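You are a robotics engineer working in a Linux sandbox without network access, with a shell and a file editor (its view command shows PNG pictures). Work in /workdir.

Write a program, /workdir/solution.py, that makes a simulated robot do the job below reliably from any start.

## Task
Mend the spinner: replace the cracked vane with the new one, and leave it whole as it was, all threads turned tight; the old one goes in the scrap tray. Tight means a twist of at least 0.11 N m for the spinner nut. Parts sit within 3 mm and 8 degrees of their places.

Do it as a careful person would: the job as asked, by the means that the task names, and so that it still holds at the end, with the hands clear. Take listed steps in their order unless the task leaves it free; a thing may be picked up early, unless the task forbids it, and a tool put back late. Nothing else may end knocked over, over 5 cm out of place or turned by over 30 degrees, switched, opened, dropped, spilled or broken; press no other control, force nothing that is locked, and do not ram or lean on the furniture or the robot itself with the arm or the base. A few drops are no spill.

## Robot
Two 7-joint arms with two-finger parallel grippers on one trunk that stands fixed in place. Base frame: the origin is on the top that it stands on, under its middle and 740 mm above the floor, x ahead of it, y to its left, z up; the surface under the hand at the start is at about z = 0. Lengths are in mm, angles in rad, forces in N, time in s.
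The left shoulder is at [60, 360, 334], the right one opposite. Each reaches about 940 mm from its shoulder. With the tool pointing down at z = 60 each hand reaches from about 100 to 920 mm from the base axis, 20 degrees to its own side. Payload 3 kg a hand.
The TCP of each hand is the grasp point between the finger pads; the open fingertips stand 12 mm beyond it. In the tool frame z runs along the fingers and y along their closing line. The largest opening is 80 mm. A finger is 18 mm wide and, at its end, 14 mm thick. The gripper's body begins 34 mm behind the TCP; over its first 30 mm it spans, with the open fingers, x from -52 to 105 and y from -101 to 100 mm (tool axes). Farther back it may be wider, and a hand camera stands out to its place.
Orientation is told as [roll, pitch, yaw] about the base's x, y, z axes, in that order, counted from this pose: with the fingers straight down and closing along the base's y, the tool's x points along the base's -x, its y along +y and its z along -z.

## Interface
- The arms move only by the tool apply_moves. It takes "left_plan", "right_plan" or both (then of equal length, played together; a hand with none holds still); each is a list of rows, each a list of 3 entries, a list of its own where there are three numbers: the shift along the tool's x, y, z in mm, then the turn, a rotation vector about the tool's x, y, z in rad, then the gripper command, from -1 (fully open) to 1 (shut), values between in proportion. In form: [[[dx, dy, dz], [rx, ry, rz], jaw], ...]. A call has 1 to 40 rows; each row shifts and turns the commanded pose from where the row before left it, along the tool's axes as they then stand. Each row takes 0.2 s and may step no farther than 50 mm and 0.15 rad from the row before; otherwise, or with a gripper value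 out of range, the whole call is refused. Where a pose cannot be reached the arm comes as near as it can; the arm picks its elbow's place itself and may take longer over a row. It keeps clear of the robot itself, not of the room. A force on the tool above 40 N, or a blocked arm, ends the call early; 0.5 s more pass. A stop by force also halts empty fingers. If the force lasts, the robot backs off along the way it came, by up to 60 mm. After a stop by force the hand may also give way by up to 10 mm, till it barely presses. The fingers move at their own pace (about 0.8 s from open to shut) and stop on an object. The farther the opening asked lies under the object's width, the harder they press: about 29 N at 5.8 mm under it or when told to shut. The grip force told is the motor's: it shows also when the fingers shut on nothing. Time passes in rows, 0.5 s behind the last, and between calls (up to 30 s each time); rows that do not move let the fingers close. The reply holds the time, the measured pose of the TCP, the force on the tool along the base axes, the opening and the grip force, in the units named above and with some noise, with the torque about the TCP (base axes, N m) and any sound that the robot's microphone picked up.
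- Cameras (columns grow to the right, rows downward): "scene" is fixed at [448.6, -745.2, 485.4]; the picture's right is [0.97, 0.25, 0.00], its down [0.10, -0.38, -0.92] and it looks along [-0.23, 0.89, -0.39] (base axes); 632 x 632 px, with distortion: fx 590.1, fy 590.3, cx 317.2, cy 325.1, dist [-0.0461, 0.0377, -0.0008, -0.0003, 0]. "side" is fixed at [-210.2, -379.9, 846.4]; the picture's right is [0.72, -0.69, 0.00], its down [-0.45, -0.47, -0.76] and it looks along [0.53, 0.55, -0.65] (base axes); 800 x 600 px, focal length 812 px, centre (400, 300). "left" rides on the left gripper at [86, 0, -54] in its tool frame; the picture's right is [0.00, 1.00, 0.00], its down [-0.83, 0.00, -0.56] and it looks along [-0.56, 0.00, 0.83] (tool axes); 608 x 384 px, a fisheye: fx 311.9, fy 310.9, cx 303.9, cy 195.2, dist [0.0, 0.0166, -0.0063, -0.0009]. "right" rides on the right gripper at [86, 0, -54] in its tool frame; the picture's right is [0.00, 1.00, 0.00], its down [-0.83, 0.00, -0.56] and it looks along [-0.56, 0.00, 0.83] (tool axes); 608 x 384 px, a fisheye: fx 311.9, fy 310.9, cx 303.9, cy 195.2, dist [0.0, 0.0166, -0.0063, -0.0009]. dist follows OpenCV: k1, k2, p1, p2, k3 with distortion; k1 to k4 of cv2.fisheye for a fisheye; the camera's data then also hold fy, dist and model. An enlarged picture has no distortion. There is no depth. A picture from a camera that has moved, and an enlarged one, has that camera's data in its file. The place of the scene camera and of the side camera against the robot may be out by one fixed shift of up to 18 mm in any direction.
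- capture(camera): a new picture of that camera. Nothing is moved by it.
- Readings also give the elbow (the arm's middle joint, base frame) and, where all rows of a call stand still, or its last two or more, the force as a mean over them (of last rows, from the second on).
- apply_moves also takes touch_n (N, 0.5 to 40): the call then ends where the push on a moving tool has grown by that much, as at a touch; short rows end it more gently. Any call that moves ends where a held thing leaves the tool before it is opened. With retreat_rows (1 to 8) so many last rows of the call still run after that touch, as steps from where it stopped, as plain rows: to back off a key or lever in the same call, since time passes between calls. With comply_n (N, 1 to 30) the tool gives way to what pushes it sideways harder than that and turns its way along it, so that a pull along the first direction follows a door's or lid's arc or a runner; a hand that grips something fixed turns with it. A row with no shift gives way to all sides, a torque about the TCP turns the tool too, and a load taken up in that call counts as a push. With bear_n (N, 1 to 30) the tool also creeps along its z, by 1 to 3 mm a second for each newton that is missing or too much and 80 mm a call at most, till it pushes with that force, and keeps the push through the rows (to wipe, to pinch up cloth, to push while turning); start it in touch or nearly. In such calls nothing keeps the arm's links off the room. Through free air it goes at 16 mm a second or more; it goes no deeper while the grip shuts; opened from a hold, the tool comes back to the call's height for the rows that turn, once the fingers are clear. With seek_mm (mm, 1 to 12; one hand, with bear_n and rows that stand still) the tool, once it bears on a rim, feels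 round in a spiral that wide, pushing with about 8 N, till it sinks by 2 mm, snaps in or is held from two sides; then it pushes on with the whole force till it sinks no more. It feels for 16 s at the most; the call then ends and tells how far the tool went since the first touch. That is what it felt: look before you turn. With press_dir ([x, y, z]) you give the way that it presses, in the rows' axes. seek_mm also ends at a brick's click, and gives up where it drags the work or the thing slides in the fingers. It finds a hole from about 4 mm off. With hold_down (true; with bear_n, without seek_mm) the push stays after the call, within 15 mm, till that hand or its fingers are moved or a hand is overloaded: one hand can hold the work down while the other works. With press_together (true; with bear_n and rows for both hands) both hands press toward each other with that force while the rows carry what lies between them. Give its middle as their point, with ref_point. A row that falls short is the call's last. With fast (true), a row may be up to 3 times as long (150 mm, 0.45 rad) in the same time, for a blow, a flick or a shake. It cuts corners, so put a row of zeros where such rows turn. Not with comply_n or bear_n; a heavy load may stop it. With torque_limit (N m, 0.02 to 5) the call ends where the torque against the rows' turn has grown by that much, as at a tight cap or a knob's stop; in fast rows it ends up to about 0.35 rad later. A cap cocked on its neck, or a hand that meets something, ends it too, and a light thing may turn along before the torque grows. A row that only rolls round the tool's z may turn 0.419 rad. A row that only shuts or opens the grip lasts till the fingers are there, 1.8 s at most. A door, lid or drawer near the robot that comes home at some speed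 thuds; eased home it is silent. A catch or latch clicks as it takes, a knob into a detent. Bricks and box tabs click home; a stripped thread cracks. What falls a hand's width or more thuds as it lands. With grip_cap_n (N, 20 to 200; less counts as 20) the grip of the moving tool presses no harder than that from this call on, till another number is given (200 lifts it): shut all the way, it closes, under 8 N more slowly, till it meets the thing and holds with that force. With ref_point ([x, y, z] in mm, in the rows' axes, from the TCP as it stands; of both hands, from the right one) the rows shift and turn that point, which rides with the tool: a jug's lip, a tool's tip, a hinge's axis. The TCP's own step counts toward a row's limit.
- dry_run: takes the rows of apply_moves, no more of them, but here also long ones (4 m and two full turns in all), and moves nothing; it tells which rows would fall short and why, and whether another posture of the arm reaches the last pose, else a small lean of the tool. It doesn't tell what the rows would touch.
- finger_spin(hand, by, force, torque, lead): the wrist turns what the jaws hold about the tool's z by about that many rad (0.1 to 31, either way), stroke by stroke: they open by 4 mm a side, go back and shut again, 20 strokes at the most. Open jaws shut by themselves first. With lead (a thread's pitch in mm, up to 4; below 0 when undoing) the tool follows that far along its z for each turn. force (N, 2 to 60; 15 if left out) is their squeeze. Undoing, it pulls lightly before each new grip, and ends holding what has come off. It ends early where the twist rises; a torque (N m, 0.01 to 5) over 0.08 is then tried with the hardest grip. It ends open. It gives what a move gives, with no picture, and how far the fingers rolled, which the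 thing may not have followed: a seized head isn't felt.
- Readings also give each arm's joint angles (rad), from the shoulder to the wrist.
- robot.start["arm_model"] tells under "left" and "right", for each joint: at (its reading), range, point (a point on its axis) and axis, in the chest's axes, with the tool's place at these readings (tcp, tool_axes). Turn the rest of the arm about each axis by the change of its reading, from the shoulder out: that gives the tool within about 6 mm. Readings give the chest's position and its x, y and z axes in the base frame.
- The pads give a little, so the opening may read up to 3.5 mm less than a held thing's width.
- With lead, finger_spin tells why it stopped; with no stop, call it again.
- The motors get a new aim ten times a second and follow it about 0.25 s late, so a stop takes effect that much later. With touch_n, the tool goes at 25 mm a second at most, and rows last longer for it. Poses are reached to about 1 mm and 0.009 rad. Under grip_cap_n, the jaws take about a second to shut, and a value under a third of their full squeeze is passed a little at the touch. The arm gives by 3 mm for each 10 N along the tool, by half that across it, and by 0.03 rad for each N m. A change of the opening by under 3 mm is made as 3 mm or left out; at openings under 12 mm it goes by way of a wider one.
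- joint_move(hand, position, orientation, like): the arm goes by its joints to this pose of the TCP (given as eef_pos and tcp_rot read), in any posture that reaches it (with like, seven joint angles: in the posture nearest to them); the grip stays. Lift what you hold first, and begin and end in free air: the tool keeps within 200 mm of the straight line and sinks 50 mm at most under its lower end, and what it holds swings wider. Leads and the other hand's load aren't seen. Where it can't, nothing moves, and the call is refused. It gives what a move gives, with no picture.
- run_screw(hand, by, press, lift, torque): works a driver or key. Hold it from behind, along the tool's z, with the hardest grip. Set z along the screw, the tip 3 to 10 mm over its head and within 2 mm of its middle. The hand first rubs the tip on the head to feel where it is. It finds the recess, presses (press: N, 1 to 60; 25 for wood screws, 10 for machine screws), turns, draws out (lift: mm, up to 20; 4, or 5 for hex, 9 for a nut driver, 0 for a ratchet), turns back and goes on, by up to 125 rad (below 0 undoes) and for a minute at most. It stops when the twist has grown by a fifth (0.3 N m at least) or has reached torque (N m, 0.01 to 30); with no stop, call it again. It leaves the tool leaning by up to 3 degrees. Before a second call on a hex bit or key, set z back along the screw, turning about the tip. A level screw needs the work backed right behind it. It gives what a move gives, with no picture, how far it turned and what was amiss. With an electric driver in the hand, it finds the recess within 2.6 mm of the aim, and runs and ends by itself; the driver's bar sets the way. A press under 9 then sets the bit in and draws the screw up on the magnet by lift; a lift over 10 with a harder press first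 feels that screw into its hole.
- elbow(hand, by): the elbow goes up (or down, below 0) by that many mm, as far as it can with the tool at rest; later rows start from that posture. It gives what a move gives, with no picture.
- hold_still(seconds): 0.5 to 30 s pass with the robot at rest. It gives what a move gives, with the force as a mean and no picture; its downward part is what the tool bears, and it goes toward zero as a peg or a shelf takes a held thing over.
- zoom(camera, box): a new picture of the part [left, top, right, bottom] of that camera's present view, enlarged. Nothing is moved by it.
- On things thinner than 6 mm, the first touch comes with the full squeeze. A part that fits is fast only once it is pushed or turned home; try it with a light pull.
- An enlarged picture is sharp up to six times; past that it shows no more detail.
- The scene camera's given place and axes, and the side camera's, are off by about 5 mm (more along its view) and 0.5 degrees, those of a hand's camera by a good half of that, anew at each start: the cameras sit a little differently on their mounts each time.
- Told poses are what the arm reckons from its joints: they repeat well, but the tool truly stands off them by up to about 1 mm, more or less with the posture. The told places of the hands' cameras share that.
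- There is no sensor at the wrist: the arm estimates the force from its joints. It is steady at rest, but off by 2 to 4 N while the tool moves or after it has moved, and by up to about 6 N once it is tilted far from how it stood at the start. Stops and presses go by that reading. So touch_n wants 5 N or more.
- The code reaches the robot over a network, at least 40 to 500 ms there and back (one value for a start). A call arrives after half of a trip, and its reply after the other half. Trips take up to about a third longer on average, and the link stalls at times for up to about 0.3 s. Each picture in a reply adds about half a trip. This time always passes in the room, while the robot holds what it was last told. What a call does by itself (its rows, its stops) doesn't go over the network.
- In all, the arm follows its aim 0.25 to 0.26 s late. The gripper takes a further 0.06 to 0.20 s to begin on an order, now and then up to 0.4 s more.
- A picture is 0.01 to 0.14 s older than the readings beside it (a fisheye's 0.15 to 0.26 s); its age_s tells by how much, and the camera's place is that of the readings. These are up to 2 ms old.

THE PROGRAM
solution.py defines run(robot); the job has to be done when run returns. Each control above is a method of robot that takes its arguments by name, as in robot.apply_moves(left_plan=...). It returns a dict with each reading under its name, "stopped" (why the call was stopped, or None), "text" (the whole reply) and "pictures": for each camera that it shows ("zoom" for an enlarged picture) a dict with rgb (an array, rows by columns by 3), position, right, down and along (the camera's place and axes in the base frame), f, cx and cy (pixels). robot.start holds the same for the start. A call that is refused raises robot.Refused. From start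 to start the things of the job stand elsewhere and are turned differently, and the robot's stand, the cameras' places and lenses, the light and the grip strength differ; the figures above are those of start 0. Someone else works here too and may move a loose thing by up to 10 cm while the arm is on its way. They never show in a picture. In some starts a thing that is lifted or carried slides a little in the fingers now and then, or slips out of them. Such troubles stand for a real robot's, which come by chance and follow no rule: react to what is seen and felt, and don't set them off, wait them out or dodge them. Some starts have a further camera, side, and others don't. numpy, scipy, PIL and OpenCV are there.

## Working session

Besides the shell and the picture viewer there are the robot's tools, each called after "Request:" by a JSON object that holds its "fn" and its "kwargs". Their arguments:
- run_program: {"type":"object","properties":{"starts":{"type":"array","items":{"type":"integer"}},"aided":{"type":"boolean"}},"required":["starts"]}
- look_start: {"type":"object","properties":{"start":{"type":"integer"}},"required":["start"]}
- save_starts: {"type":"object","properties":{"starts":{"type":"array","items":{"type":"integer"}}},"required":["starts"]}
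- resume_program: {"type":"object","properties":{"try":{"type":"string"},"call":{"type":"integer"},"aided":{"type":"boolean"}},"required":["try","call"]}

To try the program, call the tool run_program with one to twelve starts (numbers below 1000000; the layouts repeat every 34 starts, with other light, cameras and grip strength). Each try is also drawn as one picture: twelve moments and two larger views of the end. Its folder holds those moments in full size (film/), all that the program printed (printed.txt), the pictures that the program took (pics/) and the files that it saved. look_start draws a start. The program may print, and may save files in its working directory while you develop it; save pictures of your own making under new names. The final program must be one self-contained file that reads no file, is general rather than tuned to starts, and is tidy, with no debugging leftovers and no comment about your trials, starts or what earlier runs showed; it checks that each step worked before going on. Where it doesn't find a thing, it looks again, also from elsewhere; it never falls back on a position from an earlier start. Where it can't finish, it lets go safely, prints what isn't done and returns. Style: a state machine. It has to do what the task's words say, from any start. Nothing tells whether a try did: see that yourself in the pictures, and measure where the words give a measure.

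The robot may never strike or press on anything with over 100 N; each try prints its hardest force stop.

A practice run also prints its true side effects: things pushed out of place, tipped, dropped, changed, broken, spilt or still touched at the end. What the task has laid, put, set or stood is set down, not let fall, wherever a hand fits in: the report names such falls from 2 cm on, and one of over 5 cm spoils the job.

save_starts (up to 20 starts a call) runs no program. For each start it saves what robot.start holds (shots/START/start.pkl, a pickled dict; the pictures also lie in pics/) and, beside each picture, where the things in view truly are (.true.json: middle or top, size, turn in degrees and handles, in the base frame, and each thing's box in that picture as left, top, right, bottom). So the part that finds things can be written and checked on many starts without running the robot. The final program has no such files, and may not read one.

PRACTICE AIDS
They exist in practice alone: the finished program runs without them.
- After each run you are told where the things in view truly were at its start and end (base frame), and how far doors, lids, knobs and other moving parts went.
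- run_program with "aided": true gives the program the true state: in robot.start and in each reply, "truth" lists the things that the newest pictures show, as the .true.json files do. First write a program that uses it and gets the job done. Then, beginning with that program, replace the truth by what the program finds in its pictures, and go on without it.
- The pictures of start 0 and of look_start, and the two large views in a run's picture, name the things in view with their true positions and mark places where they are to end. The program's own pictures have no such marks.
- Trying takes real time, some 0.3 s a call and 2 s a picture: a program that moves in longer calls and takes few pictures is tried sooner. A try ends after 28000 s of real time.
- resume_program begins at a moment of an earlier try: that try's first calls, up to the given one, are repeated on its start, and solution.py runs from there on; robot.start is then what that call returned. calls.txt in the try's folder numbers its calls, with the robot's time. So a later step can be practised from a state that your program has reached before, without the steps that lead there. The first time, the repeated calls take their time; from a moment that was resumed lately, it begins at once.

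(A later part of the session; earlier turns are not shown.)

Request:
{"fn": "run_program", "kwargs": {"starts": [46,47,48,49,50,51,52,53,54,55,56,57], "aided": true}}

```text
start 46: the program ran to its end; ended at 645 s after 353 calls; force stops 0; side effects: none; picture: runs/018_start46/film.png
truly, at the start (base frame, mm): spinner foot middle [126.0, 30.0, 108.0], turned -86.0 degrees; red vane middle [126.0, 30.0, 62.0], turned -86.0 degrees; vane spacer middle [126.0, 30.0, 89.0], turned -86.0 degrees; new vane middle [313.0, 315.0, 29.0], turned -88.0 degrees; vane spacer middle [126.0, 30.0, 143.0], turned -86.0 degrees; green vane middle [126.0, 30.0, 170.0], turned -86.0 degrees; thrust washer middle [126.0, 30.0, 194.0], turned -86.0 degrees; spinner nut middle [126.0, 30.0, 208.0], turned -86.0 degrees; cracked vane middle [126.0, 30.0, 116.0], turned -86.0 degrees; scrap top [315.0, -165.0, 4.0], turned -103.0 degrees; spinner leaflet middle [570.0, 59.0, 133.0], turned -88.0 degrees
truly, at the end (base frame, mm): spinner foot middle [126.0, 30.0, 108.0], turned -86.0 degrees; red vane middle [126.0, 30.0, 62.0], turned -86.0 degrees; vane spacer middle [126.0, 30.0, 89.0], turned -86.0 degrees; new vane middle [126.0, 30.0, 116.0], turned -86.0 degrees; vane spacer middle [126.0, 30.0, 143.0], turned -30.0 degrees; green vane middle [126.0, 30.0, 170.0], turned -87.0 degrees; thrust washer middle [126.0, 30.0, 194.0], turned -93.0 degrees; spinner nut middle [126.0, 30.0, 208.0], turned -87.0 degrees; cracked vane middle [318.0, -164.0, 24.0], turned -70.0 degrees; scrap top [315.0, -165.0, 4.0], turned -103.0 degrees; vane board middle [313.0, 315.0, 12.0], turned -88.0 degrees
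fit: the spacer slipped out of the fingers
fit: the spacer slipped out of the fingers
fit: the nut slipped out of the fingers
The spinner is mended.

start 47: the program ran to its end; ended at 652 s after 405 calls; force stops 0; side effects: none; picture: runs/018_start47/film.png
truly, at the start (base frame, mm): spinner foot middle [221.0, 78.0, 108.0], turned -89.0 degrees; red vane middle [221.0, 78.0, 62.0], turned -89.0 degrees; vane spacer middle [221.0, 78.0, 89.0], turned -89.0 degrees; new vane middle [315.0, 310.0, 29.0], turned -89.0 degrees; vane spacer middle [221.0, 78.0, 143.0], turned -89.0 degrees; green vane middle [221.0, 78.0, 170.0], turned -89.0 degrees; thrust washer middle [221.0, 78.0, 194.0], turned -89.0 degrees; spinner nut middle [221.0, 78.0, 208.0], turned -89.0 degrees; cracked vane middle [221.0, 78.0, 116.0], turned -89.0 degrees; scrap top [342.0, -164.0, 4.0], turned -91.0 degrees; spinner leaflet middle [565.0, 48.0, 133.0], turned -89.0 degrees
truly, at the end (base frame, mm): spinner foot middle [220.0, 78.0, 108.0], turned -87.0 degrees; red vane middle [220.0, 78.0, 62.0], turned -87.0 degrees; vane spacer middle [220.0, 78.0, 89.0], turned -87.0 degrees; new vane middle [221.0, 78.0, 116.0], turned -86.0 degrees; vane spacer middle [220.0, 77.0, 143.0], turned -85.0 degrees; green vane middle [221.0, 77.0, 170.0], turned -86.0 degrees; thrust washer middle [220.0, 77.0, 194.0], turned 162.0 degrees; spinner nut middle [446.0, 86.0, 12.0], turned 2.0 degrees; cracked vane middle [348.0, -162.0, 24.0], turned -49.0 degrees; scrap top [342.0, -164.0, 4.0], turned -91.0 degrees; vane board middle [314.0, 310.0, 12.0], turned -89.0 degrees
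set_down: the nut slipped out of the fingers
set_down: the washer slipped out of the fingers
grasp: the washer is not between the fingers
fit: the nut slipped out of the fingers
approach: no hand can get at the nut
approach: no hand can get at the nut
approach: no hand can get at the nut
approach: no hand can get at the nut
approach: no hand can get at the nut
approach: no hand can get at the nut
The nut is nowhere to be seen.
Not done: the nut is not screwed tight

start 48: the program ran to its end; ended at 524 s after 281 calls; force stops 0; side effects: none; picture: runs/018_start48/film.png
truly, at the start (base frame, mm): spinner foot middle [254.0, 27.0, 108.0], turned -115.0 degrees; red vane middle [254.0, 27.0, 62.0], turned -115.0 degrees; vane spacer middle [254.0, 27.0, 89.0], turned -115.0 degrees; new vane middle [342.0, 345.0, 29.0], turned -98.0 degrees; vane spacer middle [254.0, 27.0, 143.0], turned -115.0 degrees; green vane middle [254.0, 27.0, 170.0], turned -115.0 degrees; thrust washer middle [254.0, 27.0, 194.0], turned -115.0 degrees; spinner nut middle [254.0, 27.0, 208.0], turned -115.0 degrees; cracked vane middle [254.0, 27.0, 116.0], turned -115.0 degrees; scrap top [307.0, -190.0, 4.0], turned -86.0 degrees; spinner leaflet middle [549.0, 48.0, 133.0], turned -98.0 degrees; vane board middle [342.0, 345.0, 12.0], turned -98.0 degrees
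truly, at the end (base frame, mm): spinner foot middle [253.0, 27.0, 108.0], turned -116.0 degrees; red vane middle [253.0, 27.0, 62.0], turned -116.0 degrees; vane spacer middle [253.0, 28.0, 89.0], turned -116.0 degrees; new vane middle [253.0, 27.0, 116.0], turned -116.0 degrees; vane spacer middle [253.0, 27.0, 143.0], turned -113.0 degrees; green vane middle [254.0, 27.0, 170.0], turned -116.0 degrees; thrust washer middle [253.0, 27.0, 194.0], turned -115.0 degrees; spinner nut middle [253.0, 27.0, 208.0], turned 118.0 degrees; cracked vane middle [310.0, -188.0, 24.0], turned -90.0 degrees; scrap top [307.0, -190.0, 4.0], turned -86.0 degrees; vane board middle [342.0, 345.0, 12.0], turned -98.0 degrees
set_down: the nut slipped out of the fingers
The spinner is mended.

start 49: the program ran to its end; ended at 241 s after 159 calls; force stops 0; side effects: none; picture: runs/018_start49/film.png
truly, at the start (base frame, mm): spinner foot middle [345.0, 107.0, 108.0], turned -53.0 degrees; red vane middle [345.0, 107.0, 62.0], turned -53.0 degrees; vane spacer middle [345.0, 107.0, 89.0], turned -53.0 degrees; new vane middle [306.0, 338.0, 29.0], turned -88.0 degrees; vane spacer middle [345.0, 107.0, 143.0], turned -53.0 degrees; green vane middle [345.0, 107.0, 170.0], turned -53.0 degrees; thrust washer middle [345.0, 107.0, 194.0], turned -53.0 degrees; spinner nut middle [345.0, 107.0, 208.0], turned -53.0 degrees; cracked vane middle [345.0, 107.0, 116.0], turned -53.0 degrees; scrap top [342.0, -209.0, 4.0], turned -87.0 degrees; spinner leaflet middle [561.0, 80.0, 133.0], turned -88.0 degrees; scrap tray middle [342.0, -209.0, 15.0], turned -87.0 degrees
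truly, at the end (base frame, mm): spinner foot middle [345.0, 107.0, 108.0], turned -53.0 degrees; red vane middle [345.0, 107.0, 62.0], turned -53.0 degrees; vane spacer middle [345.0, 107.0, 89.0], turned -53.0 degrees; new vane middle [306.0, 338.0, 29.0], turned -88.0 degrees; vane spacer middle [345.0, 107.0, 143.0], turned -53.0 degrees; green vane middle [345.0, 107.0, 170.0], turned -53.0 degrees; thrust washer middle [345.0, 107.0, 194.0], turned -53.0 degrees; spinner nut middle [32.0, 46.0, 12.0], turned -24.0 degrees; cracked vane middle [345.0, 107.0, 116.0], turned -53.0 degrees; scrap top [342.0, -209.0, 4.0], turned -87.0 degrees; vane board middle [306.0, 339.0, 12.0], turned -88.0 degrees; scrap tray middle [342.0, -209.0, 15.0], turned -87.0 degrees
set_down: the nut slipped out of the fingers
grasp: the fingers did not close on the nut
The nut is nowhere to be seen.
Not done: the cracked vane is not in the scrap tray; the new vane is not in its place; the nut is not screwed tight

start 50: the program ran to its end; ended at 390 s after 253 calls; force stops 0; side effects: none; picture: runs/018_start50/film.png
truly, at the start (base frame, mm): spinner foot middle [242.0, 113.0, 108.0], turned -84.0 degrees; red vane middle [242.0, 113.0, 62.0], turned -84.0 degrees; vane spacer middle [242.0, 113.0, 89.0], turned -84.0 degrees; new vane middle [314.0, 311.0, 29.0], turned -87.0 degrees; vane spacer middle [242.0, 113.0, 143.0], turned -84.0 degrees; green vane middle [242.0, 113.0, 170.0], turned -84.0 degrees; thrust washer middle [242.0, 113.0, 194.0], turned -84.0 degrees; spinner nut middle [242.0, 113.0, 208.0], turned -84.0 degrees; cracked vane middle [242.0, 113.0, 116.0], turned -84.0 degrees; scrap top [323.0, -211.0, 4.0], turned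 -75.0 degrees; spinner leaflet middle [572.0, 57.0, 133.0], turned -87.0 degrees
truly, at the end (base frame, mm): spinner foot middle [243.0, 112.0, 108.0], turned -84.0 degrees; red vane middle [243.0, 112.0, 62.0], turned -84.0 degrees; vane spacer middle [243.0, 112.0, 89.0], turned -84.0 degrees; new vane middle [480.0, 296.0, 10.0], turned -178.0 degrees; vane spacer middle [355.0, 443.0, 7.0], turned 30.0 degrees; green vane middle [375.0, 50.0, 20.0], turned -100.0 degrees; thrust washer middle [327.0, -24.0, 5.0], turned -104.0 degrees; spinner nut middle [227.0, -50.0, 7.0], turned -9.0 degrees; cracked vane middle [326.0, -213.0, 24.0], turned -90.0 degrees; scrap top [323.0, -211.0, 4.0], turned -75.0 degrees; vane board middle [313.0, 311.0, 12.0], turned -87.0 degrees; scrap tray middle [323.0, -211.0, 15.0], turned -75.0 degrees
set_down: the washer slipped out of the fingers
fit: the new vane slipped out of the fingers
approach: no hand can get at the new vane
approach: no hand can get at the new vane
approach: no hand can get at the new vane
approach: no hand can get at the new vane
approach: no hand can get at the new vane
The new vane is nowhere to be seen.
Not done: the new vane is not in its place; the spacer is not in its place; the green vane is not in its place; the washer is not in its place; the nut is not screwed tight

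start 51: the program ran to its end; ended at 569 s after 321 calls; force stops 0; side effects: none; picture: runs/018_start51/film.png
truly, at the start (base frame, mm): spinner foot middle [353.0, 11.0, 108.0], turned -48.0 degrees; red vane middle [353.0, 11.0, 62.0], turned -48.0 degrees; vane spacer middle [353.0, 11.0, 89.0], turned -48.0 degrees; new vane middle [309.0, 268.0, 29.0], turned -87.0 degrees; vane spacer middle [353.0, 11.0, 143.0], turned -48.0 degrees; green vane middle [353.0, 11.0, 170.0], turned -48.0 degrees; thrust washer middle [353.0, 11.0, 194.0], turned -48.0 degrees; spinner nut middle [353.0, 11.0, 208.0], turned -48.0 degrees; cracked vane middle [353.0, 11.0, 116.0], turned -48.0 degrees; scrap top [306.0, -220.0, 4.0], turned -95.0 degrees; spinner leaflet middle [567.0, 13.0, 133.0], turned -88.0 degrees
truly, at the end (base frame, mm): spinner foot middle [353.0, 11.0, 108.0], turned -48.0 degrees; red vane middle [353.0, 11.0, 62.0], turned -48.0 degrees; vane spacer middle [353.0, 11.0, 89.0], turned -48.0 degrees; new vane middle [353.0, 10.0, 116.0], turned -48.0 degrees; vane spacer middle [354.0, 10.0, 143.0], turned -66.0 degrees; green vane middle [353.0, 11.0, 170.0], turned -49.0 degrees; thrust washer middle [353.0, 11.0, 194.0], turned -58.0 degrees; spinner nut middle [353.0, 11.0, 208.0], turned -47.0 degrees; cracked vane middle [309.0, -218.0, 24.0], turned -49.0 degrees; scrap top [306.0, -220.0, 4.0], turned -95.0 degrees; vane board middle [309.0, 268.0, 12.0], turned -87.0 degrees; scrap tray middle [306.0, -220.0, 15.0], turned -95.0 degrees
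set_down: the spacer slipped out of the fingers
approach: stopped in row 12 (left hand): the arm was blocked (hand on something outside); the commanded pose is now the measured one
grasp: stopped in row 5 (left hand): the arm was blocked; the commanded pose is now the measured one
fit: the nut slipped out of the fingers
fit: the nut slipped out of the fingers
The spinner is mended.

start 52: the program ran to its end; ended at 933 s after 449 calls; force stops 0; side effects: none; picture: runs/018_start52/film.png
truly, at the start (base frame, mm): spinner foot middle [202.0, 34.0, 108.0], turned -51.0 degrees; red vane middle [202.0, 34.0, 62.0], turned -51.0 degrees; vane spacer middle [202.0, 34.0, 89.0], turned -51.0 degrees; new vane middle [299.0, 332.0, 29.0], turned -90.0 degrees; vane spacer middle [202.0, 34.0, 143.0], turned -51.0 degrees; green vane middle [202.0, 34.0, 170.0], turned -51.0 degrees; thrust washer middle [202.0, 34.0, 194.0], turned -51.0 degrees; spinner nut middle [202.0, 34.0, 208.0], turned -51.0 degrees; cracked vane middle [202.0, 34.0, 116.0], turned -51.0 degrees; scrap top [322.0, -193.0, 4.0], turned -97.0 degrees; spinner leaflet middle [545.0, 66.0, 133.0], turned -90.0 degrees; scrap tray middle [322.0, -193.0, 15.0], turned -97.0 degrees
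truly, at the end (base frame, mm): spinner foot middle [205.0, 34.0, 108.0], turned -50.0 degrees; red vane middle [205.0, 33.0, 62.0], turned -50.0 degrees; vane spacer middle [205.0, 33.0, 89.0], turned -50.0 degrees; new vane middle [205.0, 33.0, 116.0], turned 130.0 degrees; vane spacer middle [205.0, 34.0, 143.0], turned -47.0 degrees; green vane middle [205.0, 34.0, 170.0], turned -50.0 degrees; thrust washer middle [205.0, 34.0, 194.0], turned 125.0 degrees; spinner nut middle [205.0, 34.0, 208.0], turned 38.0 degrees; cracked vane middle [327.0, -190.0, 24.0], turned -60.0 degrees; scrap top [322.0, -193.0, 4.0], turned -97.0 degrees; vane board middle [299.0, 332.0, 12.0], turned -90.0 degrees
set_down: the green vane slipped out of the fingers
set_down: the spacer slipped out of the fingers
set_down: the green vane met something on its way down
fit: the spacer slipped out of the fingers
The spinner is mended.

start 53: the program ran to its end; ended at 501 s after 306 calls; force stops 0; side effects: none; picture: runs/018_start53/film.png
truly, at the start (base frame, mm): spinner foot middle [310.0, -6.0, 108.0], turned -83.0 degrees; red vane middle [310.0, -6.0, 62.0], turned -83.0 degrees; vane spacer middle [310.0, -6.0, 89.0], turned -83.0 degrees; new vane middle [315.0, 278.0, 29.0], turned -89.0 degrees; vane spacer middle [310.0, -6.0, 143.0], turned -83.0 degrees; green vane middle [310.0, -6.0, 170.0], turned -83.0 degrees; thrust washer middle [310.0, -6.0, 194.0], turned -83.0 degrees; spinner nut middle [310.0, -6.0, 208.0], turned -83.0 degrees; cracked vane middle [310.0, -6.0, 116.0], turned -83.0 degrees; scrap top [347.0, -235.0, 4.0], turned -94.0 degrees; spinner leaflet middle [563.0, 14.0, 133.0], turned -90.0 degrees; scrap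 tray middle [347.0, -235.0, 15.0], turned -94.0 degrees; vane board middle [315.0, 278.0, 12.0], turned -90.0 degrees
truly, at the end (base frame, mm): spinner foot middle [311.0, -6.0, 108.0], turned -80.0 degrees; red vane middle [311.0, -6.0, 62.0], turned -80.0 degrees; vane spacer middle [311.0, -6.0, 89.0], turned -80.0 degrees; new vane middle [312.0, -6.0, 116.0], turned -80.0 degrees; vane spacer middle [312.0, -6.0, 143.0], turned -70.0 degrees; green vane middle [156.0, -33.0, 20.0], turned -30.0 degrees; thrust washer middle [204.0, 102.0, 5.0], turned -84.0 degrees; spinner nut middle [200.0, -200.0, 7.0], turned 132.0 degrees; cracked vane middle [349.0, -238.0, 24.0], turned -81.0 degrees; scrap top [347.0, -235.0, 4.0], turned -94.0 degrees; vane board middle [315.0, 278.0, 12.0], turned -90.0 degrees; scrap tray middle [347.0, -235.0, 15.0], turned -94.0 degrees
set_down: the green vane slipped out of the fingers
set_down: the washer slipped out of the fingers
approach: no hand can get at the green vane
approach: no hand can get at the green vane
approach: no hand can get at the green vane
approach: no hand can get at the green vane
approach: no hand can get at the green vane
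approach: no hand can get at the green vane
The green vane is nowhere to be seen.
Not done: the green vane is not in its place; the washer is not in its place; the nut is not screwed tight

start 54: the program ran to its end; ended at 1064 s after 678 calls; force stops 0; side effects: none; picture: runs/018_start54/film.png
truly, at the start (base frame, mm): spinner foot middle [329.0, 115.0, 108.0], turned -53.0 degrees; red vane middle [329.0, 115.0, 62.0], turned -53.0 degrees; vane spacer middle [329.0, 115.0, 89.0], turned -53.0 degrees; new vane middle [341.0, 396.0, 29.0], turned -97.0 degrees; vane spacer middle [329.0, 115.0, 143.0], turned -53.0 degrees; green vane middle [329.0, 115.0, 170.0], turned -53.0 degrees; thrust washer middle [329.0, 115.0, 194.0], turned -53.0 degrees; spinner nut middle [329.0, 115.0, 208.0], turned -53.0 degrees; cracked vane middle [329.0, 115.0, 116.0], turned -53.0 degrees; scrap top [314.0, -170.0, 4.0], turned -76.0 degrees; spinner leaflet middle [552.0, 101.0, 133.0], turned -97.0 degrees; vane board middle [341.0, 396.0, 12.0], turned -97.0 degrees
truly, at the end (base frame, mm): spinner foot middle [327.0, 115.0, 108.0], turned -51.0 degrees; red vane middle [328.0, 115.0, 62.0], turned -51.0 degrees; vane spacer middle [328.0, 115.0, 89.0], turned -51.0 degrees; new vane middle [549.0, 426.0, 20.0], turned -130.0 degrees; vane spacer middle [200.0, 49.0, 7.0], turned -121.0 degrees; green vane middle [325.0, 324.0, 29.0], turned -55.0 degrees; thrust washer middle [199.0, 101.0, 5.0], turned -103.0 degrees; spinner nut middle [224.0, 1.0, 7.0], turned -5.0 degrees; cracked vane middle [316.0, -169.0, 24.0], turned -20.0 degrees; scrap top [314.0, -170.0, 4.0], turned -76.0 degrees; vane board middle [341.0, 396.0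, 12.0], turned -97.0 degrees
set_down: the nut slipped out of the fingers
approach: the right arm fell short
fit: the new vane slipped out of the fingers
set_down: injected slip
set_down: the new vane met something on its way down
set_down: the new vane met something on its way down
lift: the new vane slipped out of the fingers
approach: the right arm fell short
approach: the right arm fell short
approach: the right arm fell short
set_down: the new vane met something on its way down
Not done: the new vane is not in its place; the spacer is not in its place; the green vane is not in its place; the washer is not in its place; the nut is not screwed tight

start 55: the program ran to its end; ended at 593 s after 309 calls; force stops 0; side effects: none; picture: runs/018_start55/film.png
truly, at the start (base frame, mm): spinner foot middle [184.0, 100.0, 108.0], turned -55.0 degrees; red vane middle [184.0, 100.0, 62.0], turned -55.0 degrees; vane spacer middle [184.0, 100.0, 89.0], turned -55.0 degrees; new vane middle [331.0, 354.0, 29.0], turned -94.0 degrees; vane spacer middle [184.0, 100.0, 143.0], turned -55.0 degrees; green vane middle [184.0, 100.0, 170.0], turned -55.0 degrees; thrust washer middle [184.0, 100.0, 194.0], turned -55.0 degrees; spinner nut middle [184.0, 100.0, 208.0], turned -55.0 degrees; cracked vane middle [184.0, 100.0, 116.0], turned -55.0 degrees; scrap top [329.0, -183.0, 4.0], turned -80.0 degrees; spinner leaflet middle [556.0, 70.0, 133.0], turned -95.0 degrees; vane board middle [331.0, 354.0, 12.0], turned -94.0 degrees; scrap tray middle [329.0, -183.0, 15.0], turned -80.0 degrees
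truly, at the end (base frame, mm): spinner foot middle [183.0, 100.0, 108.0], turned -56.0 degrees; red vane middle [183.0, 100.0, 62.0], turned -56.0 degrees; vane spacer middle [183.0, 100.0, 89.0], turned -56.0 degrees; new vane middle [183.0, 100.0, 116.0], turned 124.0 degrees; vane spacer middle [183.0, 100.0, 143.0], turned -78.0 degrees; green vane middle [183.0, 100.0, 170.0], turned -56.0 degrees; thrust washer middle [183.0, 100.0, 194.0], turned -56.0 degrees; spinner nut middle [183.0, 100.0, 208.0], turned 8.0 degrees; cracked vane middle [333.0, -180.0, 24.0], turned -50.0 degrees; scrap top [329.0, -183.0, 4.0], turned -80.0 degrees; vane board middle [331.0, 354.0, 12.0], turned -94.0 degrees
fit: the spacer slipped out of the fingers
fit: the green vane slipped out of the fingers
The spinner is mended.

start 56: the program ran to its end; ended at 524 s after 282 calls; force stops 0; side effects: none; picture: runs/018_start56/film.png
truly, at the start (base frame, mm): spinner foot middle [206.0, 109.0, 108.0], turned -118.0 degrees; red vane middle [206.0, 109.0, 62.0], turned -118.0 degrees; vane spacer middle [206.0, 109.0, 89.0], turned -118.0 degrees; new vane middle [336.0, 344.0, 29.0], turned -95.0 degrees; vane spacer middle [206.0, 109.0, 143.0], turned -118.0 degrees; green vane middle [206.0, 109.0, 170.0], turned -118.0 degrees; thrust washer middle [206.0, 109.0, 194.0], turned -118.0 degrees; spinner nut middle [206.0, 109.0, 208.0], turned -118.0 degrees; cracked vane middle [206.0, 109.0, 116.0], turned -118.0 degrees; scrap top [290.0, -165.0, 4.0], turned -99.0 degrees; spinner leaflet middle [555.0, 57.0, 133.0], turned -96.0 degrees
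truly, at the end (base frame, mm): spinner foot middle [206.0, 109.0, 108.0], turned -118.0 degrees; red vane middle [207.0, 109.0, 62.0], turned -118.0 degrees; vane spacer middle [207.0, 109.0, 89.0], turned -118.0 degrees; new vane middle [206.0, 108.0, 116.0], turned -118.0 degrees; vane spacer middle [207.0, 108.0, 143.0], turned -119.0 degrees; green vane middle [207.0, 108.0, 170.0], turned -119.0 degrees; thrust washer middle [207.0, 109.0, 194.0], turned -149.0 degrees; spinner nut middle [206.0, 109.0, 208.0], turned 165.0 degrees; cracked vane middle [294.0, -164.0, 24.0], turned -60.0 degrees; scrap top [291.0, -165.0, 4.0], turned -99.0 degrees; vane board middle [335.0, 345.0, 12.0], turned -95.0 degrees
set_down: the nut slipped out of the fingers
set_down: the nut slipped out of the fingers
The spinner is mended.

start 57: the program ran to its end; ended at 623 s after 500 calls; force stops 0; side effects: none; picture: runs/018_start57/film.png
truly, at the start (base frame, mm): spinner foot middle [185.0, 23.0, 108.0], turned -116.0 degrees; red vane middle [185.0, 23.0, 62.0], turned -116.0 degrees; vane spacer middle [185.0, 23.0, 89.0], turned -116.0 degrees; new vane middle [306.0, 352.0, 29.0], turned -87.0 degrees; vane spacer middle [185.0, 23.0, 143.0], turned -116.0 degrees; green vane middle [185.0, 23.0, 170.0], turned -116.0 degrees; thrust washer middle [185.0, 23.0, 194.0], turned -116.0 degrees; spinner nut middle [185.0, 23.0, 208.0], turned -116.0 degrees; cracked vane middle [185.0, 23.0, 116.0], turned -116.0 degrees; scrap top [349.0, -216.0, 4.0], turned -101.0 degrees; spinner leaflet middle [563.0, 97.0, 133.0], turned -88.0 degrees
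truly, at the end (base frame, mm): spinner foot middle [185.0, 23.0, 108.0], turned -107.0 degrees; red vane middle [185.0, 23.0, 62.0], turned -107.0 degrees; vane spacer middle [185.0, 23.0, 89.0], turned -107.0 degrees; new vane middle [185.0, 22.0, 116.0], turned -107.0 degrees; vane spacer middle [135.0, 141.0, 9.0], turned -175.0 degrees; green vane middle [325.0, 100.0, 20.0], turned -80.0 degrees; thrust washer middle [527.0, -275.0, 5.0], turned 124.0 degrees; spinner nut middle [375.0, -49.0, 7.0], turned -114.0 degrees; cracked vane middle [352.0, -214.0, 24.0], turned -70.0 degrees; scrap top [349.0, -216.0, 4.0], turned -101.0 degrees; vane board middle [306.0, 352.0, 12.0], turned -87.0 degrees; scrap tray middle [349.0, -216.0, 15.0], turned -101.0 degrees
set_down: the nut slipped out of the fingers
set_down: the spacer slipped out of the fingers
approach: no hand can get at the spacer
approach: no hand can get at the spacer
approach: no hand can get at the spacer
approach: no hand can get at the spacer
approach: no hand can get at the spacer
approach: no hand can get at the spacer
approach: no hand can get at the spacer
approach: no hand can get at the spacer
grasp: the fingers did not close on the spacer
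grasp: the fingers did not close on the spacer
grasp: the fingers did not close on the spacer
grasp: the fingers did not close on the spacer
grasp: the fingers did not close on the spacer
The spacer is nowhere to be seen.
Not done: the spacer is not in its place; the green vane is not in its place; the washer is not in its place; the nut is not screwed tight
```

```bash
cd /workdir && wc -l src/*.py && cat src/a_geometry.py src/b_models.py
```

```text
  204 src/a_geometry.py
   67 src/b_models.py
  144 src/c_view.py
  361 src/d_scene.py
  271 src/e_hand.py
  423 src/f_job.py
   92 src/z_dev.py
 1562 total
"""Mend the spinner: swap its cracked vane for the new one and screw the nut tight again.

Lengths are in mm and angles in rad. A pose is a 4 x 4 matrix, and a hold is the pose of a part in
the tool's frame. A stance is how the tool stands: x, y, z, the heading toward which the hand leans,
and how far it leans. Things are found by laying their models over the pictures of the hand cameras.
"""
import copy
import functools
import heapq

import cv2
import numpy as np
from numpy.linalg import inv, norm
from scipy.spatial.transform import Rotation

UP = np.array([0.0, 0.0, 1.0])
rad = np.radians


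class Trouble(Exception):
    """A step did not go as it should."""


# ---------------------------------------------------------------- geometry

def wrap(angle, period=2 * np.pi):
    return (angle + period / 2) % period - period / 2


def heading(yaw):
    return np.array([np.cos(yaw), np.sin(yaw), 0.0])


def frame(place=(0, 0, 0), axes=np.eye(3)):
    pose = np.eye(4)
    pose[:3, :3], pose[:3, 3] = axes, place
    return pose


def turned(turn, place=(0, 0, 0)):
    return frame(place, Rotation.from_rotvec(turn).as_matrix())


def yaw_of(pose):
    return np.arctan2(pose[1, 0], pose[0, 0])


def carry(pose, points):
    return np.asarray(points, float) @ pose[:3, :3].T + pose[:3, 3]


def tool_pose(stance, roll=0.0):
    axes = Rotation.from_euler("xyz", [roll, stance[4], stance[3]]).as_matrix()
    return frame(stance[:3], axes * [-1, 1, -1])


def wrist_place(stance):
    return stance[:3] + 207 * (np.sin(stance[4]) * heading(stance[3]) + np.cos(stance[4]) * UP)


def upright_tilt(hold):
    """The tool's tilt at which a part that is held so stands upright."""
    return np.arctan2(hold[0, 2], -hold[2, 2])


def lean(hold, tilt):
    """How far a part that is held so is from upright at that tilt of the tool."""
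    return np.arccos(np.clip(hold[0, 2] * np.sin(tilt) - hold[2, 2] * np.cos(tilt), -1, 1))


def alike(stance, other, distance):
    return norm((stance - other)[:3]) < distance and norm((stance - other)[3:]) < 0.3


def at_height(stance, z):
    return np.r_[stance[:2], z, stance[3:]]


def lattice(spans, grain):
    """Points `grain` apart that fill the box which reaches that far along each axis."""
    counts = np.ceil(np.divide(spans, grain)).astype(int)
    return grain * (np.indices(2 * counts + 1).reshape(len(counts), -1).T - counts)


def shifts(spans, grain, axes=np.eye(3)):
    return np.array([frame(shift) for shift in lattice(spans, grain) @ axes.T])


def turns(pivot, axis, degrees):
    return [turned(angle * axis, pivot) @ frame(-pivot) for angle in rad(degrees)]


def spun(pose, degrees):
    """The pose turned about the vertical by each of these angles."""
    return [turn @ pose for turn in turns(pose[:3, 3], UP, degrees)]


def upended(pose, height):
    """The pose of a part of that height when its top and its underside have changed places."""
    return pose @ turned((np.pi, 0, 0), height * UP)


def segment(start, end):
    """Points along a line, each with its direction."""
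    way = np.subtract(end, start, dtype=float)
    count = int(np.ceil(2 * np.sqrt(norm(way))))
    shares = (np.arange(count)[:, None] + 0.5) / count
    return np.hstack([start + shares * way, np.tile(way / norm(way), (count, 1))])


def circle(radius, z):
    """Points round the z axis, each with its direction."""
    angles = np.linspace(0, 2 * np.pi, int(14 * np.sqrt(radius)), endpoint=False)
    cos, sin, zero = np.cos(angles), np.sin(angles), 0 * angles
    return np.stack([radius * cos, radius * sin, zero + z, -sin, cos, zero], 1)


class Tube:
    """A cylinder along z with bevelled ends and, if wanted, a countersunk bore."""

    def __init__(self, radius, bottom, top, bevel=0.0, bore=0.0, sink=0.0, pose=np.eye(4)):
        self.radius, self.bottom, self.top = radius, bottom, top
        self.bevel, self.bore, self.sink, self.pose = bevel, bore, sink, pose
        heights = np.linspace(bottom, top, 2 + int(top - bottom) // 40)
        self.skin = np.vstack([circle(radius, z)[:, :3] for z in heights])

    def distance(self, points):
        r, z = np.hypot(points[..., 0], points[..., 1]), points[..., 2]
        ends, wall = np.maximum(self.bottom - z, z - self.top), r - self.radius
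        gaps = [ends, wall, 0.707 * (ends + wall + self.bevel)]
        if self.bore:
            gaps += [self.bore - r, 0.707 * (ends + self.bore - r + self.sink)]
        return np.max(gaps, 0)

    def edges(self, eye):
        rims = {(self.radius, self.bevel), (self.radius - self.bevel, 0)}
        if self.bore:
            rims |= {(self.bore, self.sink), (self.bore + self.sink, 0)}
        lines = [circle(r, z) for r, depth in sorted(rims) for z in (self.bottom + depth, self.top - depth)]
        if norm(eye[:2]) > self.radius:
            spread = np.arccos(self.radius / norm(eye[:2]))
            for angle in np.arctan2(eye[1], eye[0]) + spread * np.array([-1, 1]):
                flank = self.radius * heading(angle)
                lines.append(segment(flank + self.bottom * UP, flank + self.top * UP))
        return np.vstack(lines)


class Box:
    def __init__(self, xs, ys, zs, pose=np.eye(4)):
        self.low, self.high = np.sort([xs, ys, zs]).T.astype(float)
        self.pose = pose
        corners = np.array([np.where(pick, self.high, self.low) for pick in np.ndindex(2, 2, 2)])
        self.lines = np.vstack([segment(corners[i], corners[i + bit])
                                for i in range(8) for bit in (1, 2, 4) if not i & bit])
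        self.skin = np.vstack([corners, self.lines[:, :3]])

    def distance(self, points):
        return np.maximum(self.low - points, points - self.high).max(-1)

    def edges(self, eye):
        return self.lines


class Shape:
    """A rigid group of tubes and boxes."""

    def __init__(self, *solids):
        self.solids = solids
        self.skin = np.vstack([carry(solid.pose, solid.skin) for solid in solids])

    def __add__(self, other):
        return Shape(*self.solids, *other.solids)

    def at(self, pose):
        solids = [copy.copy(solid) for solid in self.solids]
        for solid in solids:
            solid.pose = pose @ solid.pose
        return Shape(*solids)

    def distance(self, points):
        return np.min([solid.distance(carry(inv(solid.pose), points)) for solid in self.solids], 0)

    def gap(self, other):
        return min(self.distance(other.skin).min(), other.distance(self.skin).min())

    def outline(self, eye):
        """Points and directions of the edges that can be seen from the eye."""
        lines = [(solid.pose, solid.edges(carry(inv(solid.pose), eye))) for solid in self.solids]
        points = np.vstack([carry(pose, line[:, :3]) for pose, line in lines])
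        tangents = np.vstack([line[:, 3:] @ pose[:3, :3].T for pose, line in lines])
        rays = (eye - points) / norm(eye - points, axis=1)[:, None]
        steps = np.r_[0.3, 0.6, 1.0, 1.5, 2:20, 20:70:2]
        shown = self.distance(points + steps[:, None, None] * rays).min(0) > -0.04
        return points[shown], tangents[shown]


class Sketch:
    """Straight edges that are always in sight."""

    def __init__(self, ends):
        self.lines = np.vstack([segment(start, end) for start, end in ends])

    def outline(self, eye):
        return self.lines[:, :3], self.lines[:, 3:]


# ---------------------------------------------------------------- models

SIDES = (-1, 1)
TIP_HEIGHT = 217.0
NUT_SEAT, NUT_FREE = 201.0, 206.5  # the nut's underside when it is home, and when it has left the thread
LEAD = 1.0
SAFE_HEIGHT = 290.0  # up here the tool and what it holds pass over everything
TILT_RANGES = [(-35, 70), (-28, 60), (-20, 50), (-12, 40)]  # in degrees; which is free depends on the height
REST_JOINTS = [0, -0.3, 0, 2.2, 0, 1.8, 0]
PLAY = 10.0  # how much wider than a part the fingers open
FINGER_ROOM = 13.4  # how far the upright tool stays above what its fingers must not touch

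VANE = Shape(Tube(10.75, 0, 40, 0.3, 5, 1),
             *[Box((10.5 * side, 34 * side), (-1.5, 1.5), (15.5, 24.5)) for side in SIDES],
             *[Tube(19, -1.6, 1.6, pose=turned((np.pi / 2, 0, 0), (52 * side, 0, 20))) for side in SIDES])
HUB_TOP = Shape(Tube(10.75, 36, 40, 0.3, 5, 1))
SPACER = Shape(Tube(8.75, 0, 14, 0.3, 5, 1))
WASHER = Shape(Tube(13.75, 0, 9, 0.4, 5, 1))
NUT = Shape(Tube(12.8, 5, 14, 0.4, 3.35, 0.8), Tube(7, 0, 5, 0, 3.35))
FOOT = Shape(Tube(60, 0, 12))
TIP = Shape(Tube(4.25, 190, 201, 1), Tube(3, 199, TIP_HEIGHT, 1.1))
TIP_FACE = Shape(Tube(1.9, TIP_HEIGHT - 0.1, TIP_HEIGHT))
MAST = Shape(Tube(14, 0, TIP_HEIGHT), Box((-71, 71), (-3, 3), (0, 190)))
BOARD = Shape(Box((-150, 150), (-110, 110), (0, 9)))
PEGS = Shape(*[Tube(4, 9, 23, pose=frame((x, 0, 0))) for x in (-85, 0, 85)])
TRAY = Shape(*[Box((-95, 95), (72 * side, 75 * side), (0, 30)) for side in SIDES],
             *[Box((92 * side, 95 * side), (-75, 75), (0, 30)) for side in SIDES])
TRAY_FLOOR = Shape(Box((-92, 92), (-72, 72), (0, 4)))
SLOPE = turned((0, rad(-57), 0))
LEAFLET = Shape(Box((0, 315), (-210, 210), (-3, 0), SLOPE))
LEAFLET_HEM = Shape(Box((0, 40), (-210, 210), (-3, 0), SLOPE))
LEAFLET_STAND = Shape(Box((-8, 320), (-218, 218), (-200, 8), SLOPE))
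TRUNK = Shape(Box((-80, 80), (-45, 45), (0, 115)), Box((-120, 10), (-30, 30), (0, 260)),
              *[Tube(85, 0, 260, pose=frame((60, 360 * side, 0))) for side in SIDES])
WALLS = Shape(Box((690, 790), (-600, 600), (0, 600)), Box((0, 700), (555, 655), (0, 600)))
HAND_BODY = Shape(Box((-52, 0), (-17, 17), (-80, -40)), Box((78, 108), (-16, 16), (-80, -46)), Tube(55, -270, -90))
PAD_EDGES = Sketch(np.array(edge) * (1, side, 1) for side in SIDES for edge in (
    [(9.3, 42, 9.05), (9.3, 47, 9.05)], [(9.3, 48.4, 5.65), (9.3, 48.4, -4.35)],
    [(7.3, 47.6, -5.35), (-8.3, 47.6, -5.35)], [(-9.1, 46.5, -5.35), (-9.1, 41, -5.35)]))

# The figures on the vanes' paddles, as lines round the paddle's middle.
THREE = [(-2.8, 3.2), (-1.8, 4.8), (0, 5.1), (2, 4.6), (2.6, 2.8), (1.8, 1), (-0.5, 0.3), (2, -0.4), (3.1, -2.4),
         (2.2, -4.5), (0, -5.1), (-2, -4.6), (-3.1, -3)]
FIVE = [(3, 5), (-2.4, 5), (-3, -0.2), (-1, 1), (1, 1), (2.7, 0), *THREE[-5:]]

# How parts come to rest: by how many degrees the axis leans and, for a vane, the blades slope.
RESTS = {VANE: [(0, 0), (90, 0), (90, -18), (90, 18)], NUT: [(0, 0), (41, 0), (90, 0), (180, 0)],
         SPACER: [(0, 0), (90, 0)], WASHER: [(0, 0), (90, 0)]}

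# Weights for the logarithms of red, green and blue that make a thing stand out from the bench.
BLUE, GREEN, RED = (-2, 0, 2), (-1.2, 2.4, -1.2), (2, -1, -1)
BRASS, BLACK, WHITE = (1, 0.6, -1.6), (-0.5, -0.5, -0.5), (-1.5, -0.5, 6)
WOOD, PAPER, SHADE = (2, 1, -3), (1.3, 1.3, 1.3), (-1, -1, -1)


@functools.lru_cache(64)
def gripper(opening):
    """The fingers at that opening and the palm, in the tool's frame."""
    solids = [Box((-22, 22), (y, y + 34), (-64, -34)) for y in range(-102, 100, 34)]
    for side in SIDES:
        pad = side * opening / 2
        link = turned((rad(24) * side, 0, 0), (0, pad + 7.5 * side, -7))
        solids += [Box((-9.3, 9.3), (pad + 0.5 * side, pad + 14 * side), (-7.5, 9.5)),
                   Box((-10, 10), (-side, 12 * side), (-36, 3), link)]
    return Shape(*solids)
```

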